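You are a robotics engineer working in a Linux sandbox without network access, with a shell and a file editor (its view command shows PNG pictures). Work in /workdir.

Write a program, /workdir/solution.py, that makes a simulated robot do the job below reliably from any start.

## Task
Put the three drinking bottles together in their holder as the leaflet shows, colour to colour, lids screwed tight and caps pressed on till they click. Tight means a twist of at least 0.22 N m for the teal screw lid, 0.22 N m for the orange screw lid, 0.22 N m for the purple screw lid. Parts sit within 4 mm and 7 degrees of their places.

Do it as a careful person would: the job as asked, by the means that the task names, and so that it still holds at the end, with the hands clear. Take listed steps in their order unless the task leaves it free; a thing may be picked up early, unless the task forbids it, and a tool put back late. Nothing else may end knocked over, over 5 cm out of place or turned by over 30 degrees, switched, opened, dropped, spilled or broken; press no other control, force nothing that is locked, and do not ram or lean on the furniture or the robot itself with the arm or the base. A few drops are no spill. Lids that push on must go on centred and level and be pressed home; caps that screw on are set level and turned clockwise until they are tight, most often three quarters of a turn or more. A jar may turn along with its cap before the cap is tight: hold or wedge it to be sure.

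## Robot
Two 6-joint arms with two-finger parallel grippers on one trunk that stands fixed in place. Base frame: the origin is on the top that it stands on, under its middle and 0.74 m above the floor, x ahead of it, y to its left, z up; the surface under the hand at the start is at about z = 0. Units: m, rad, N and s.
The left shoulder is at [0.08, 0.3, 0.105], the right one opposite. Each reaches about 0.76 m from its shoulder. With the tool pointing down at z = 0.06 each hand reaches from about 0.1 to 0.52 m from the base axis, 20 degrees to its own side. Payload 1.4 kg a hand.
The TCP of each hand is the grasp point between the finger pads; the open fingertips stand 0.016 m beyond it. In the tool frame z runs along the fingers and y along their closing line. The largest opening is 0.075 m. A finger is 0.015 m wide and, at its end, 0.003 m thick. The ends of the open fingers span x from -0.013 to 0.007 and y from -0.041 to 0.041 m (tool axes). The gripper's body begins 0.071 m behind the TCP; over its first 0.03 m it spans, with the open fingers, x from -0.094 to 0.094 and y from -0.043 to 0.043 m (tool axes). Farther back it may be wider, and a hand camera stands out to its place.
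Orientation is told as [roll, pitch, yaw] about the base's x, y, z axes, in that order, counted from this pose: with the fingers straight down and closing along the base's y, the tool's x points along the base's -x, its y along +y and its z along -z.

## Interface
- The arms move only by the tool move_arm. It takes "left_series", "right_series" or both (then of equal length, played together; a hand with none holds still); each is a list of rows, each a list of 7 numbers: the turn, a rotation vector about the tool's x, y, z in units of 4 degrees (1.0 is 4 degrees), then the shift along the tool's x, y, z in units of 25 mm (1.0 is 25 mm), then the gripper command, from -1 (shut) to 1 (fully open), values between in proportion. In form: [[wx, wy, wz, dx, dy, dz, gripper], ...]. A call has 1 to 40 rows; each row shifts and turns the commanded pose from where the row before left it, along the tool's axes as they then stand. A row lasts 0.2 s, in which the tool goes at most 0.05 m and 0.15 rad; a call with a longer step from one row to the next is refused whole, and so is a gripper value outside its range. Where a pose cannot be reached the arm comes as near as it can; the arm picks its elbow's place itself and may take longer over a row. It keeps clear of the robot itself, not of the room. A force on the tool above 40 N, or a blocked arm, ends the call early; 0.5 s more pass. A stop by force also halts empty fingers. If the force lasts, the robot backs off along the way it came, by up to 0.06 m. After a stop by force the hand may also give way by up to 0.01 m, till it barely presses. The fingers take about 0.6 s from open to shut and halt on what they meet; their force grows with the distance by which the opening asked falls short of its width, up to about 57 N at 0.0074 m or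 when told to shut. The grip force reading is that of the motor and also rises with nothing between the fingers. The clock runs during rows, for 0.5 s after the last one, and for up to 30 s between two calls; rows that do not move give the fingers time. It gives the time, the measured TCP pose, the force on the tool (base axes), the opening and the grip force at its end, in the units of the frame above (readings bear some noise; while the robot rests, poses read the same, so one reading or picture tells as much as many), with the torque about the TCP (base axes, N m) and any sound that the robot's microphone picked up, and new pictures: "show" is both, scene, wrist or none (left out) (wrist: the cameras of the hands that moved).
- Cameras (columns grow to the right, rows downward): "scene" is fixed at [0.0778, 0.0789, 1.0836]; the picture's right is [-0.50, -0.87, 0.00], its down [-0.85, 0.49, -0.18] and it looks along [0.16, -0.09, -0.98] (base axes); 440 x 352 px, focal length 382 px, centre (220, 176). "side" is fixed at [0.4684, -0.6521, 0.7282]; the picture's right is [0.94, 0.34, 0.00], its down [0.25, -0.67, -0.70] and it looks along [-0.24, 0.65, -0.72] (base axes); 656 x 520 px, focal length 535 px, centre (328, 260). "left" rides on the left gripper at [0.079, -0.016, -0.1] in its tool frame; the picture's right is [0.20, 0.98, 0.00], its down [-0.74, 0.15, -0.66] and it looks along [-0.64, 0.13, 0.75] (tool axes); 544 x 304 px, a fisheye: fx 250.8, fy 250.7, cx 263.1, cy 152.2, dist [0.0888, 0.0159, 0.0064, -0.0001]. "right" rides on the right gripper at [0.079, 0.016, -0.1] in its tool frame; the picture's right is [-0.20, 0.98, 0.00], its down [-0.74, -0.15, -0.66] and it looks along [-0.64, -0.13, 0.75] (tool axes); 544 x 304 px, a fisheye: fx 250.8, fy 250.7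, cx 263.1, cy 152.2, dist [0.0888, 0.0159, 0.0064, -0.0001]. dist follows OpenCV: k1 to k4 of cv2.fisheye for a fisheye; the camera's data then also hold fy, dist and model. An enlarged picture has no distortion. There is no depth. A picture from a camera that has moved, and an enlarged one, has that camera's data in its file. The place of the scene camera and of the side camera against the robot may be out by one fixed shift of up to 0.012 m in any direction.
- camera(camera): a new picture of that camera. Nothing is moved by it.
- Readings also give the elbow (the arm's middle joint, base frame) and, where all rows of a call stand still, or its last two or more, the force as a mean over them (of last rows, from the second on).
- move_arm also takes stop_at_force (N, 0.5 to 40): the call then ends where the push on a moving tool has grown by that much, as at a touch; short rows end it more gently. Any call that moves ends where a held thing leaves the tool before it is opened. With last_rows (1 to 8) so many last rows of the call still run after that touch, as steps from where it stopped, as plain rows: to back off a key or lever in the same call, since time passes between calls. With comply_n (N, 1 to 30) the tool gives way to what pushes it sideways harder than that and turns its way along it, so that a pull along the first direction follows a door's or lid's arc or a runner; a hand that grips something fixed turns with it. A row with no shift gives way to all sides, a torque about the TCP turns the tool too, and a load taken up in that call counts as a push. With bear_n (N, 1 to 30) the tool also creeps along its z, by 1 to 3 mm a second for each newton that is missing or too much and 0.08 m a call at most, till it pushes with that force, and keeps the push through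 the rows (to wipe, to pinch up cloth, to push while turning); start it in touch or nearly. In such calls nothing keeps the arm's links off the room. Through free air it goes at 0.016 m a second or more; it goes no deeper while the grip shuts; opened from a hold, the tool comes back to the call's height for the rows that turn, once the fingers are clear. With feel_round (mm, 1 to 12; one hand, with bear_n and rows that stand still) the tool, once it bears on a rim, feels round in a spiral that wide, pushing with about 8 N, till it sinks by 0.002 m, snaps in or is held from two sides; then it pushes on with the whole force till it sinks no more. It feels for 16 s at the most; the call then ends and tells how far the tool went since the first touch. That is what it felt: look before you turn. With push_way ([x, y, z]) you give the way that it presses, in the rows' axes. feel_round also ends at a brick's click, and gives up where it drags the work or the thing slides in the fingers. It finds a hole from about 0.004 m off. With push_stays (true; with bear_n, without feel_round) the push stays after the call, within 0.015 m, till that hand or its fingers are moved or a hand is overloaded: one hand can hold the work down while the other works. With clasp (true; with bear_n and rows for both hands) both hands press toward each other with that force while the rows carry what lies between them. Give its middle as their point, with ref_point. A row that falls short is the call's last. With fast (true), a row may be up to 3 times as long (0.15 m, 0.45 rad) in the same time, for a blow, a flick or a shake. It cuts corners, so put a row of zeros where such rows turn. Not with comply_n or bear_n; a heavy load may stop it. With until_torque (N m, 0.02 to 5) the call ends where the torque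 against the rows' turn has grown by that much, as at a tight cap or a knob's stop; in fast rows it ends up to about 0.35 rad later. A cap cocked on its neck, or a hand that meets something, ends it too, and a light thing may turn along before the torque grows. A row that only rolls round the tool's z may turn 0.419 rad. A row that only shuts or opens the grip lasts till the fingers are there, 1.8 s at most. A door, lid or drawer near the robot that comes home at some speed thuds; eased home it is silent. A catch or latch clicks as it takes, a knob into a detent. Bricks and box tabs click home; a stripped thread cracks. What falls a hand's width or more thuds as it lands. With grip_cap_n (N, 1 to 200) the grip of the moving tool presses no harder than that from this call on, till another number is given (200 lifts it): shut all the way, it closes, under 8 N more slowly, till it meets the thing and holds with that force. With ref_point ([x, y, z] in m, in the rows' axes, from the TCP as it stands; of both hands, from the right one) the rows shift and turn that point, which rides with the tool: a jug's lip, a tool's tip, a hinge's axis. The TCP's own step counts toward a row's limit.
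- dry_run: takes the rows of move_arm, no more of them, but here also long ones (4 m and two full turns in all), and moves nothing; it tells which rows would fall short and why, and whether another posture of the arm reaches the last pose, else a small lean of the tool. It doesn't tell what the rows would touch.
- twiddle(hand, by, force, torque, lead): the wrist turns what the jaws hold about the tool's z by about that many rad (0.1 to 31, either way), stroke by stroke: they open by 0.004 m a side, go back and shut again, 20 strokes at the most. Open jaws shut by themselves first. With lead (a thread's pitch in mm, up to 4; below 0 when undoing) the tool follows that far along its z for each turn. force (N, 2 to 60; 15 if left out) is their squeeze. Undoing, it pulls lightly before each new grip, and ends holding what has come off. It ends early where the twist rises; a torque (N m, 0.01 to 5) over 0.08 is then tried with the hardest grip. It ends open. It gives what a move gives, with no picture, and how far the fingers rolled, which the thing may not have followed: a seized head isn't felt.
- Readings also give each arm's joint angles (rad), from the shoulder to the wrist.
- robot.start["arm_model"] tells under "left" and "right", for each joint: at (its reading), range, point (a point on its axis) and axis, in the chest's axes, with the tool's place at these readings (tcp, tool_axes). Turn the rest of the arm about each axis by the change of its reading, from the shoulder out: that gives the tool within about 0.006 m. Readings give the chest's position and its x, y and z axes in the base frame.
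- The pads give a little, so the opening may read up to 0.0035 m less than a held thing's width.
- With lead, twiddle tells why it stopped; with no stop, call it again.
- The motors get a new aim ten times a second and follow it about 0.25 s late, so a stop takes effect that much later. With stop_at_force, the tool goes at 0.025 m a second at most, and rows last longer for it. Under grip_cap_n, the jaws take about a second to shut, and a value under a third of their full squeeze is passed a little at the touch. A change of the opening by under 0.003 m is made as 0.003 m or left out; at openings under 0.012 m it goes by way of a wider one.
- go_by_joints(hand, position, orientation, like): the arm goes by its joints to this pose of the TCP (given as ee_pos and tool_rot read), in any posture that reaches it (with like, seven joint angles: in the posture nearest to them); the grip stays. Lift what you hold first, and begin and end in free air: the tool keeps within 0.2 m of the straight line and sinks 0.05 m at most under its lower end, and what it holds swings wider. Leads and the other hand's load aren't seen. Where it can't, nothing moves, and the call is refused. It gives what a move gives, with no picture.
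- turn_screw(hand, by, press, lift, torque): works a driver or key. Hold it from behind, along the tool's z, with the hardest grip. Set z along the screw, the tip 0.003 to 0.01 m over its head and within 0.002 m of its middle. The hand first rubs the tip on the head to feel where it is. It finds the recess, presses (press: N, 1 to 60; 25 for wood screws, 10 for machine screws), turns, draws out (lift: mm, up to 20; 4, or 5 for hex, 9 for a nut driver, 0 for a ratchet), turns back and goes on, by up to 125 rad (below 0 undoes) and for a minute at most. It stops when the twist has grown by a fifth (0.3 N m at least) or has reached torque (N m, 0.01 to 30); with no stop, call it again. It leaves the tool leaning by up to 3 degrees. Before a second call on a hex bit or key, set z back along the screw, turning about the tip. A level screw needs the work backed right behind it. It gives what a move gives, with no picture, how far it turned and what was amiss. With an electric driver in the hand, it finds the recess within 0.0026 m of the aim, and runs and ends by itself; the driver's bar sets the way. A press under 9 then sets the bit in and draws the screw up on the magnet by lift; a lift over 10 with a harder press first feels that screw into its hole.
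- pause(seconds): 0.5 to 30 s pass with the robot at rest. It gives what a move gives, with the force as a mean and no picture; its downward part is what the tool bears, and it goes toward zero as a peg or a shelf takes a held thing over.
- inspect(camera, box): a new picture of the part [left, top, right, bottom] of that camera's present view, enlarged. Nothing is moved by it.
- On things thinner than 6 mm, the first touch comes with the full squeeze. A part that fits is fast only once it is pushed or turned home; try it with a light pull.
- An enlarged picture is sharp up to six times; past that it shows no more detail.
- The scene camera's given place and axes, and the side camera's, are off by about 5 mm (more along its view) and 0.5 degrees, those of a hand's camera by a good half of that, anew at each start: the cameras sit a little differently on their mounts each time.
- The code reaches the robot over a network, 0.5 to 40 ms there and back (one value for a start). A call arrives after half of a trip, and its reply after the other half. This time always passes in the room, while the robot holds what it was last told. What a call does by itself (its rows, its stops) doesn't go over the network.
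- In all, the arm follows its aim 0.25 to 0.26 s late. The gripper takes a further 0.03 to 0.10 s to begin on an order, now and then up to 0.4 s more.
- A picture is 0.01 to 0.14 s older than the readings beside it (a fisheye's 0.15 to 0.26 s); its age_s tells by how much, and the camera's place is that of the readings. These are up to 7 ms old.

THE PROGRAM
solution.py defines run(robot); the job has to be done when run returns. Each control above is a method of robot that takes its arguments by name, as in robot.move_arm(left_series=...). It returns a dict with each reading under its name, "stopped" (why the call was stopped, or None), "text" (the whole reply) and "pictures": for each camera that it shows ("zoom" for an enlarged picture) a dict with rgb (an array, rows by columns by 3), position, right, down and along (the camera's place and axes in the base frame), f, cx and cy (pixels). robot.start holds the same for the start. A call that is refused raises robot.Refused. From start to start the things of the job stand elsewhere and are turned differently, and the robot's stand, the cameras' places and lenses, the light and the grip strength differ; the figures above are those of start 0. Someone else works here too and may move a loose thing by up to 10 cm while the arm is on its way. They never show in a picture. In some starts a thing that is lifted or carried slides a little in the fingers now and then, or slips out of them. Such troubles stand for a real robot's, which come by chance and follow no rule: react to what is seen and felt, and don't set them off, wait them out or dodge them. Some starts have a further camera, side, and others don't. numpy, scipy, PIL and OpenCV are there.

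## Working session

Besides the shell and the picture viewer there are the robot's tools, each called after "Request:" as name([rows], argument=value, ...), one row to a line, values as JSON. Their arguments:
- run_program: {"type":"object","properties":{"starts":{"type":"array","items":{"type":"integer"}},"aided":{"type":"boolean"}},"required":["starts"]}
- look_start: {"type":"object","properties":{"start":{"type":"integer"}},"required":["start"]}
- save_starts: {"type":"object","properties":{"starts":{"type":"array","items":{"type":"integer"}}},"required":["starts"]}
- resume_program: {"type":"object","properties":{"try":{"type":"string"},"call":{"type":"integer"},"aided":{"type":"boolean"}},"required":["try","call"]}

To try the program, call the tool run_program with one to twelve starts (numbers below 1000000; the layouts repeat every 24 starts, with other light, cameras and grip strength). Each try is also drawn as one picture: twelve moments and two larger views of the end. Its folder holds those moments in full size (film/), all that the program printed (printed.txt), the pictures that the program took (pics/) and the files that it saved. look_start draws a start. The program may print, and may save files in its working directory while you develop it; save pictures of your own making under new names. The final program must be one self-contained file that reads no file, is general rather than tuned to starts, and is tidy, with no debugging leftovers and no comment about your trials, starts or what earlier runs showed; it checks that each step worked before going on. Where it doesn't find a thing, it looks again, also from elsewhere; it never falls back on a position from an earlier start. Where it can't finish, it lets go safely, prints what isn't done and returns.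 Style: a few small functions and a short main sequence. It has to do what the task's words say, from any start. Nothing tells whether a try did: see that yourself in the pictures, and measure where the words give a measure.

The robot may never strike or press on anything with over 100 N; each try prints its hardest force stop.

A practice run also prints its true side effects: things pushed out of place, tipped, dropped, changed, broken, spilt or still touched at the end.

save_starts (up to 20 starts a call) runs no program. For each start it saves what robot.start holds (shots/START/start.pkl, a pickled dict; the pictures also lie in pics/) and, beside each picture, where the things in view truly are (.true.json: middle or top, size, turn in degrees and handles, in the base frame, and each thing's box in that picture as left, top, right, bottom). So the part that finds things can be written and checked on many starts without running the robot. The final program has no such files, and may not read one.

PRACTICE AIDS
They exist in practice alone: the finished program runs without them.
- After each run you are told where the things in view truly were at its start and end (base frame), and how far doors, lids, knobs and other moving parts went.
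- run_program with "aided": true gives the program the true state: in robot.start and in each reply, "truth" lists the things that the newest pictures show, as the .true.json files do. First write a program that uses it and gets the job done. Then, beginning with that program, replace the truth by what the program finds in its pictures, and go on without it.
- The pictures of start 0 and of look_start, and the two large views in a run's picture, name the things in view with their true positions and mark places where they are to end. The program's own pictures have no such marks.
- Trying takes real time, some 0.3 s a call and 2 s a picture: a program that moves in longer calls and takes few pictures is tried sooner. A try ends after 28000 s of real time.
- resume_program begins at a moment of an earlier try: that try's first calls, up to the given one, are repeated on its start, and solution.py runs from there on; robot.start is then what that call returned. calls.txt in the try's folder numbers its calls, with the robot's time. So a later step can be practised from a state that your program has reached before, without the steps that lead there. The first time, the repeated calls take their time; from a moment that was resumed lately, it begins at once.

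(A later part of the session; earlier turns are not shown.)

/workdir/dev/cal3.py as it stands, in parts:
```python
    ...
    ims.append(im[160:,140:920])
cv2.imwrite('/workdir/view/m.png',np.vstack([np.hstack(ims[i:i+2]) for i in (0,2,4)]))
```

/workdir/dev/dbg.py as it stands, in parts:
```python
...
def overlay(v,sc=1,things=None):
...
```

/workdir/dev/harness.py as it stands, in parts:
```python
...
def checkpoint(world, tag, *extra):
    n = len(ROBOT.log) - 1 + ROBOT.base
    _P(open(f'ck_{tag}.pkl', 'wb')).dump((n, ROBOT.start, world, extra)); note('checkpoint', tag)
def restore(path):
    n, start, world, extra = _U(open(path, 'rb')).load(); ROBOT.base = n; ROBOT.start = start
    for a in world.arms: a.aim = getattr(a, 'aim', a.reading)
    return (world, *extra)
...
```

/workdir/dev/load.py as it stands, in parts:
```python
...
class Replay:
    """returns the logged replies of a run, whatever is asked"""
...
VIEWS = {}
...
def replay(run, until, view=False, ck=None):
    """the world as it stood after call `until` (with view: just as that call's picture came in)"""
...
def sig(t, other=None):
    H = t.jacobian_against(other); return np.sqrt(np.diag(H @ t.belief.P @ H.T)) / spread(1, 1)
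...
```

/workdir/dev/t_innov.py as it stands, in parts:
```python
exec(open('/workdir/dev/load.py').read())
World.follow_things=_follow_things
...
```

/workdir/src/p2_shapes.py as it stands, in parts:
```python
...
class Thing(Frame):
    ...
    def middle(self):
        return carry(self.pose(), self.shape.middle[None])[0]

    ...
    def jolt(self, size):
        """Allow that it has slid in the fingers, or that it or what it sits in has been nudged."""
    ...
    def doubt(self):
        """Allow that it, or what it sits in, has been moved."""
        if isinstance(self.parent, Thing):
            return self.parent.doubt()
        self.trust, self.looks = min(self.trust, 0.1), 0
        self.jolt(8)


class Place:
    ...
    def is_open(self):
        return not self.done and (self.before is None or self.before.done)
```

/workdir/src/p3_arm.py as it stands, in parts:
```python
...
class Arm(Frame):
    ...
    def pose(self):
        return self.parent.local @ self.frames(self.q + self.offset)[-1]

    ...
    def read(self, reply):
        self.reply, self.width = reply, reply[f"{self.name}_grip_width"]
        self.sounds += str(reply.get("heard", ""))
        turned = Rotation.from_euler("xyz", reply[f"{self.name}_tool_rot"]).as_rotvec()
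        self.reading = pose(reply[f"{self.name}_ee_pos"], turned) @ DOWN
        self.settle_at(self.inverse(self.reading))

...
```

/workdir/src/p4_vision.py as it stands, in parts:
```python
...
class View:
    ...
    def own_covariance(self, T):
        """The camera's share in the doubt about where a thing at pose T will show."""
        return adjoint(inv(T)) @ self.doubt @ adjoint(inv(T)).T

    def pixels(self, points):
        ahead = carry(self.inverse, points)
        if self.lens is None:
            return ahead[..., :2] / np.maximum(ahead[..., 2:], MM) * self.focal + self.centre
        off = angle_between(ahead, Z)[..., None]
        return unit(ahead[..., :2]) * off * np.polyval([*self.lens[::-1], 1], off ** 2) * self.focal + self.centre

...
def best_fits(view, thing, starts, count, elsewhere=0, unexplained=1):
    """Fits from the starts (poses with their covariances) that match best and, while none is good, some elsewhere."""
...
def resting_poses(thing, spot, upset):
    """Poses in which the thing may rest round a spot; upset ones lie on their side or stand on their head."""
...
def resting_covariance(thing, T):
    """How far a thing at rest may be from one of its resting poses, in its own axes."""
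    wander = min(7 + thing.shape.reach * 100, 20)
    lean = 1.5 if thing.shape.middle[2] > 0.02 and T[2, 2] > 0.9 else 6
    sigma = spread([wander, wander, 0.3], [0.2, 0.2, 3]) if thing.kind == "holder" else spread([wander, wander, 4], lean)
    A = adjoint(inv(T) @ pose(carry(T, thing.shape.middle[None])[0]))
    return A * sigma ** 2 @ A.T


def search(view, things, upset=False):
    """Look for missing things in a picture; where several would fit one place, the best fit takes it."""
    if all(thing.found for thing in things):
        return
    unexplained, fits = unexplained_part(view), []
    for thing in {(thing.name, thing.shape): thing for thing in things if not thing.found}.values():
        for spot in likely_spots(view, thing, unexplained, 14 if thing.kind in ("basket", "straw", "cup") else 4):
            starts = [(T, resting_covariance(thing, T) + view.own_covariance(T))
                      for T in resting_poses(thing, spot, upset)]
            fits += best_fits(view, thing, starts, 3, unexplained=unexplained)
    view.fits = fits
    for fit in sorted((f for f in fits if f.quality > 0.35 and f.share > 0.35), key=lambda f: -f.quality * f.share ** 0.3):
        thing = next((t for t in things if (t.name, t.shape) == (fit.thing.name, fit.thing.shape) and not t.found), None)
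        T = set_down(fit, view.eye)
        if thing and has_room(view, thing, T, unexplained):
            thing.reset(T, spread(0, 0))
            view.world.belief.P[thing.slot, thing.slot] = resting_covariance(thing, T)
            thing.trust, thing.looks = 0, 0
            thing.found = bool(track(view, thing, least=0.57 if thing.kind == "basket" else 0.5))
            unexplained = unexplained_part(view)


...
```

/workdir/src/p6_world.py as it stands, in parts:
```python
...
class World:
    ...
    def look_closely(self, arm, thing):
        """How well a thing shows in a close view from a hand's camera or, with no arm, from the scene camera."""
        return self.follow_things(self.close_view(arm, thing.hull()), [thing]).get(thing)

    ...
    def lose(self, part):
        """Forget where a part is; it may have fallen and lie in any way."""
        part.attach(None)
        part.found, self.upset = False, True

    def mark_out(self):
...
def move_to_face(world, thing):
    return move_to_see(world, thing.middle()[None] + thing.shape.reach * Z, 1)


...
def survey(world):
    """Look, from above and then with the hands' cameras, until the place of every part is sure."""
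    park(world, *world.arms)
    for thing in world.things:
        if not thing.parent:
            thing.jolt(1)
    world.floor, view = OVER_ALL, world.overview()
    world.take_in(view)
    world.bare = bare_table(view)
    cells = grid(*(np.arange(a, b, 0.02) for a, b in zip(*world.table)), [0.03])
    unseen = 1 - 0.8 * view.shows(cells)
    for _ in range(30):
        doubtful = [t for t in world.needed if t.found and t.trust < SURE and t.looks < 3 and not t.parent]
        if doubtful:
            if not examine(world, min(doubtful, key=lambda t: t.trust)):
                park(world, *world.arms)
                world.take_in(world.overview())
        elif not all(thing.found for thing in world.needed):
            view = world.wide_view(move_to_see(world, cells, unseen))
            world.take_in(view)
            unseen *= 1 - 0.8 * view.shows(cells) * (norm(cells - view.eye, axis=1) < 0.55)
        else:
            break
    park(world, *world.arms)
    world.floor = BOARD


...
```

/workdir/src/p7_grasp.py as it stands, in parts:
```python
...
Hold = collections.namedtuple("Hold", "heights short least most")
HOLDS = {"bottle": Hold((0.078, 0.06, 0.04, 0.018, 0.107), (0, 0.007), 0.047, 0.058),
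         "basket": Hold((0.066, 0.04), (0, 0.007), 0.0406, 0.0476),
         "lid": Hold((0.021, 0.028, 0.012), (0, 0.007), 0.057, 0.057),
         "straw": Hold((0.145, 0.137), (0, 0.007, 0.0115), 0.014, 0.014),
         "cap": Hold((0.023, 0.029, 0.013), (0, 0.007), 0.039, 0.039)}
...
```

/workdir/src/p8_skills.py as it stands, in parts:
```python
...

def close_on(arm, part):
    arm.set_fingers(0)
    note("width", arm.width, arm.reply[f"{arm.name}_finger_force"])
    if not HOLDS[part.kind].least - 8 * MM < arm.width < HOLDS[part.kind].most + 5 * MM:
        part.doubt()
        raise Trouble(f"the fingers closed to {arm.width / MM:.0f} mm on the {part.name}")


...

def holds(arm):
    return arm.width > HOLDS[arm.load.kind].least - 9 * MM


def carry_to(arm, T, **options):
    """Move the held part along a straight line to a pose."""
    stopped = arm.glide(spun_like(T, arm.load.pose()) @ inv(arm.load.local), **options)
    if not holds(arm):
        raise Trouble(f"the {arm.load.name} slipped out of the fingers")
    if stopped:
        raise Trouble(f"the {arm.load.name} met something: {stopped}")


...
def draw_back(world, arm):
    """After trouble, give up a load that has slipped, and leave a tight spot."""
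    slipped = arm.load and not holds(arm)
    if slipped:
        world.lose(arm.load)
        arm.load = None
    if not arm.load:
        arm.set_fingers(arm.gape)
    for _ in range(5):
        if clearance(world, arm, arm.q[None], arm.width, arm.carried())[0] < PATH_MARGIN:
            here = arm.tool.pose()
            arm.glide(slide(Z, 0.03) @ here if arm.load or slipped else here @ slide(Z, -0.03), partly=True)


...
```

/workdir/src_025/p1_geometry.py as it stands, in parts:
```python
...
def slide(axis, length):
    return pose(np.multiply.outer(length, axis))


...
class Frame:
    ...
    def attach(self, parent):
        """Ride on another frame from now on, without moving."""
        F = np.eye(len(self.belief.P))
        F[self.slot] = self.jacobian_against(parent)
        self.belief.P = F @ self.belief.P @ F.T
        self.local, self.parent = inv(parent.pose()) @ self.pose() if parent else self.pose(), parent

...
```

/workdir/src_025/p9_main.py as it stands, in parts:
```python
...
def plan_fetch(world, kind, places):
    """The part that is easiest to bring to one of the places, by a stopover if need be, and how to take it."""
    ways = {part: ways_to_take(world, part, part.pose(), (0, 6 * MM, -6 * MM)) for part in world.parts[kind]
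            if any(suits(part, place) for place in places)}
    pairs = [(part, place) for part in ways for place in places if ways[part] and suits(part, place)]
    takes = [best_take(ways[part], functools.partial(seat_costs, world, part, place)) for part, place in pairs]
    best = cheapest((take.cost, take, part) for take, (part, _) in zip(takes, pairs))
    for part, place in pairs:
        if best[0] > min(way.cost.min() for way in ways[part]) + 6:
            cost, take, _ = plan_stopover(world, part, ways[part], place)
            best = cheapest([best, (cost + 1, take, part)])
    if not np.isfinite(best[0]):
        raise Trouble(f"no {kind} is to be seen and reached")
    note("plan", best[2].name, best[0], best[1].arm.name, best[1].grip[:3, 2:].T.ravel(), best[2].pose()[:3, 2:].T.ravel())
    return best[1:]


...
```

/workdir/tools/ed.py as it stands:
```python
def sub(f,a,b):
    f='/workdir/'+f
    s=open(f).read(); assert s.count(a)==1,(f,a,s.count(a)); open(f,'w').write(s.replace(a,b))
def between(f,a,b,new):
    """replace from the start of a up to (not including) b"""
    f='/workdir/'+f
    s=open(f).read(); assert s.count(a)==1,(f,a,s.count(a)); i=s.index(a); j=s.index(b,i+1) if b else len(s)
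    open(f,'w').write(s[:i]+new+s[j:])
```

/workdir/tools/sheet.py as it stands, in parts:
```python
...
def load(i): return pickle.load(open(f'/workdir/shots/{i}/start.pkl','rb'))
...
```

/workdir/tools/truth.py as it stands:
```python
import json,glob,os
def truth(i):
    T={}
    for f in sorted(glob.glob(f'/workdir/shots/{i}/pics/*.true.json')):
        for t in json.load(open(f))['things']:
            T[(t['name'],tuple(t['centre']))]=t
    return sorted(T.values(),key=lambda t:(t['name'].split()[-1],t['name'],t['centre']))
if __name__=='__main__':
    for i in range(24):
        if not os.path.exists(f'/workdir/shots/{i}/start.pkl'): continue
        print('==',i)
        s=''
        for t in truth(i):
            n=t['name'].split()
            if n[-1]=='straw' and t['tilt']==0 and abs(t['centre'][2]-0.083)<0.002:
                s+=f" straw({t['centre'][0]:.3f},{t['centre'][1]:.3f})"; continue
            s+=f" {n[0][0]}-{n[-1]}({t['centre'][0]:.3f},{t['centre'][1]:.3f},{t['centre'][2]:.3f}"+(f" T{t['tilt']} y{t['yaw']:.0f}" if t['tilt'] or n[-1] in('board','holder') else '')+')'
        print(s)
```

```bash
cd /workdir; PYTHONPATH=tools python - <<'E'
from ed import *
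sub('src/p4_vision.py',"lean = 1.5 if thing.shape.middle[2] > 0.02 and T[2, 2] > 0.9 else 6",'lean = 1.5 if thing.kind == "straw" or thing.shape.middle[2] > 0.02 and T[2, 2] > 0.9 else 6')
E
cat > dev/t_x.py <<'E'
exec(open('/workdir/dev/load.py').read())
w=replay('025_start4',928,ck=863)
for p in w.parts['straw']: print(p.found,p.parent,p.middle(),p.pose()[:3,2],sig(p).round(1),p.trust)
v=VIEWS['last']; p=w.parts['straw'][1]
c=v.pixels(p.middle()[None])[0].astype(int); im=overlay(v,3)
cv2.imwrite('/workdir/view/m.png',im[3*c[1]-400:3*c[1]+400,3*c[0]-400:3*c[0]+400])
w.floor=BOARD
try: plan_fetch(w,'straw',[pl for pl in w.places['straw'] if pl.is_open()])
except Trouble as e: print(e)
checkpoint(w,'x')
E
export OMP_NUM_THREADS=1 OPENBLAS_NUM_THREADS=1; python dev/t_x.py | grep -v ' move ' | cut -c1-200 | tail -30
```

```text
      see scene H:79 tB:36 oB:67 pB!:27 tL:62 oL:37 pL:70 S:47 S:65 tC:68 oC:74 pC:75 U:68 U:64 U:67 V:36 V:39
      found S[ 0.478 -0.179  0.011]z0.01 lost missing
diverged at 874 move_arm inspect
True None [ 0.4543 -0.1828  0.0819] [ 0.014  -0.0168  0.9998] [1.  1.2 0.7 0.3 0.2 2.4] 0.45
True None [ 0.4775 -0.179   0.011 ] [ 0.1262 -0.992   0.0058] [4.4 0.8 2.  0.4 1.4 1.5] 0.20463322883672014
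True <__main__.Thing object at 0x7f0494177350> [0.3498 0.0216 0.0934] [0.0106 0.0061 0.9999] [1.1 1.4 2.8 0.5 0.4 2.3] 0.45
    plan straw 1.3223799990429288 right [ 0.9325  0.3166 -0.1736  0.      0.      0.145 ] [ 0.014  -0.0168  0.9998  0.4532 -0.1816  0.0069]
    checkpoint x
```

View /workdir/view/m.png

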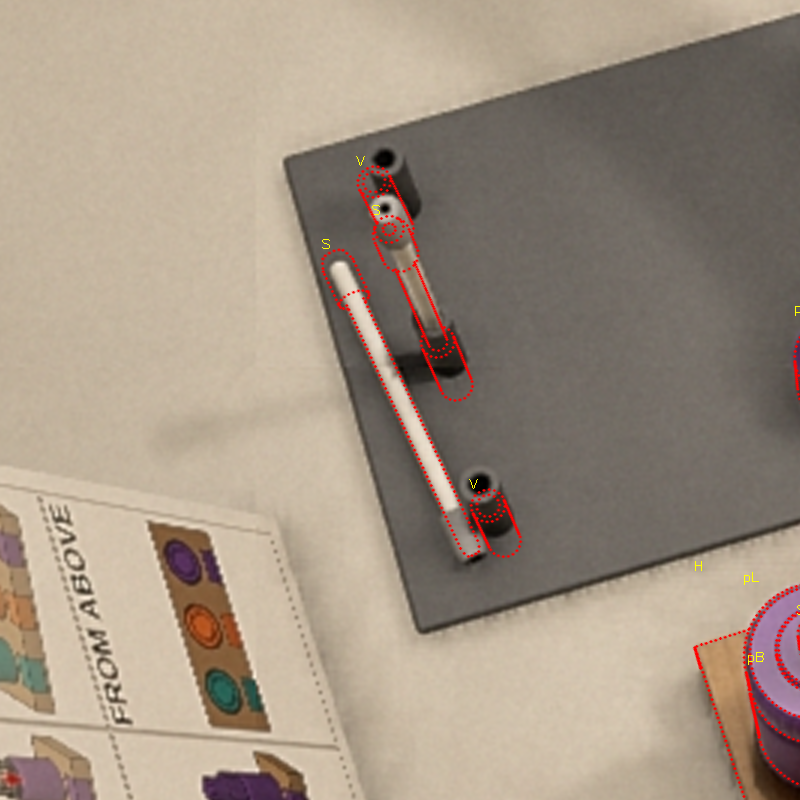

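```bash
cd /workdir; grep -h "\] width" runs/025_*/notes.txt | awk '{printf "%.0f\n",$3*1000}' | sort -n | uniq -c | tr '\n' ';'; PYTHONPATH=tools python - <<'E'
from ed import *
f='src/p4_vision.py'
between(f,'''            starts = [(T, resting_covariance(thing, T) + view''','    view.fits = fits','''            found = fits_at_rest(view, thing, resting_poses(thing, spot, upset), 3, unexplained)
            ends_swapped = [fit.pose @ slide(Z, 2 * thing.shape.middle[2]) @ DOWN for fit in found
                            if fit.quality > 0.35 and abs(fit.pose[2, 2]) < 0.5]
            fits += found + fits_at_rest(view, thing, ends_swapped, 1, unexplained)
''')
sub(f,'''def search(view, things, upset=False):''','''def fits_at_rest(view, thing, poses, count, unexplained):
    starts = [(T, resting_covariance(thing, T) + view.own_covariance(T)) for T in poses]
    return best_fits(view, thing, starts, count, unexplained=unexplained)


def search(view, things, upset=False):''')
f='src/p6_world.py'
sub(f,'''        """Forget where a part is; it may have fallen and lie in any way."""
        part.attach(None)
        part.found, self.upset = False, True
''','''        """Forget where a part is; it may have fallen, lie in any way and have nudged others."""
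        part.attach(None)
        part.found, self.upset = False, True
        self.jolt_loose(5)

    def jolt_loose(self, size):
        for thing in self.things:
            if not thing.parent:
                thing.jolt(size)
''')
sub(f,'''    for thing in world.things:
        if not thing.parent:
            thing.jolt(1)
    world.floor''','''    world.jolt_loose(1)
    world.floor''')
f='src/p7_grasp.py'
sub(f,'"straw": Hold((0.145, 0.137), (0, 0.007, 0.0115), 0.014, 0.014),','"straw": Hold((0.145, 0.137, 0.105, 0.06), (0, 0.007, 0.0115), 0.008, 0.014),')
f='src/p8_skills.py'
sub(f,"if not HOLDS[part.kind].least - 8 * MM < arm.width < HOLDS[part.kind].most + 5 * MM:","if not holds(arm, part) or arm.width > HOLDS[part.kind].most + 5 * MM:")
sub(f,'''def holds(arm):
    return arm.width > HOLDS[arm.load.kind].least - 9 * MM


''','')
sub(f,'''def close_on(arm, part):''','''def holds(arm, part):
    return arm.width > max(HOLDS[part.kind].least - 9 * MM, 3 * MM)


def close_on(arm, part):''')
sub(f,"    if not holds(arm):\n","    if not holds(arm, arm.load):\n")
sub(f,"slipped = arm.load and not holds(arm)","slipped = arm.load and not holds(arm, arm.load)")
f='src/p9_main.py'
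sub(f,'''    if not np.isfinite(best[0]):
''','''    if not np.isfinite(best[0]):
        for part in ways:
            part.doubt()
            world.look_closely(move_to_face(world, part), part)
''')
sub('dev/t_x.py',"w=replay('025_start4',928,ck=863)","""ROBOT=Replay('025_start4'); w,=restore(ROBOT.dir+'/ck_straw_863.pkl'); ROBOT.base=0; ROBOT.log=ROBOT.L[:864]
w.jolt_loose(5)
try: survey(w)
except Stop: pass""")
E
export OMP_NUM_THREADS=1 OPENBLAS_NUM_THREADS=1; python dev/t_x.py | grep -v ' move ' | cut -c1-200 | tail -30
```

```text
      2 0;     10 12;     11 13;     12 37;      8 38;      2 39;      4 40;      4 45;     33 46;     12 47;     50 54;    121 55;    157 56;     17 57;      1 58;      see scene H:79 tB:36 oB:67 pB!:27 tL:62 oL:37 pL:70 S:71 S:65 tC:69 oC:75 pC:77 U:72 U:70 U:70 V:52 V:59
      found S[ 0.477 -0.176  0.01 ]z0.01 lost missing
True None [ 0.4537 -0.192   0.0831] [0.0088 0.0013 1.    ] [0.9 1.6 2.5 0.6 0.3 3.5] 0.45
True None [ 0.4771 -0.1758  0.0103] [-0.1277  0.9918  0.01  ] [4.1 0.9 2.  0.3 1.2 1.5] 0.37620480276674323
True <__main__.Thing object at 0x7f5df487b350> [0.3499 0.0215 0.0934] [0.0105 0.0061 0.9999] [1.1 1.4 2.8 0.5 0.4 2.3] 0.45
    plan straw 1.3257342954872917 right [ 0.9325  0.3166 -0.1736  0.      0.      0.145 ] [ 0.0088  0.0013  1.      0.4531 -0.1921  0.0081]
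    checkpoint x
```

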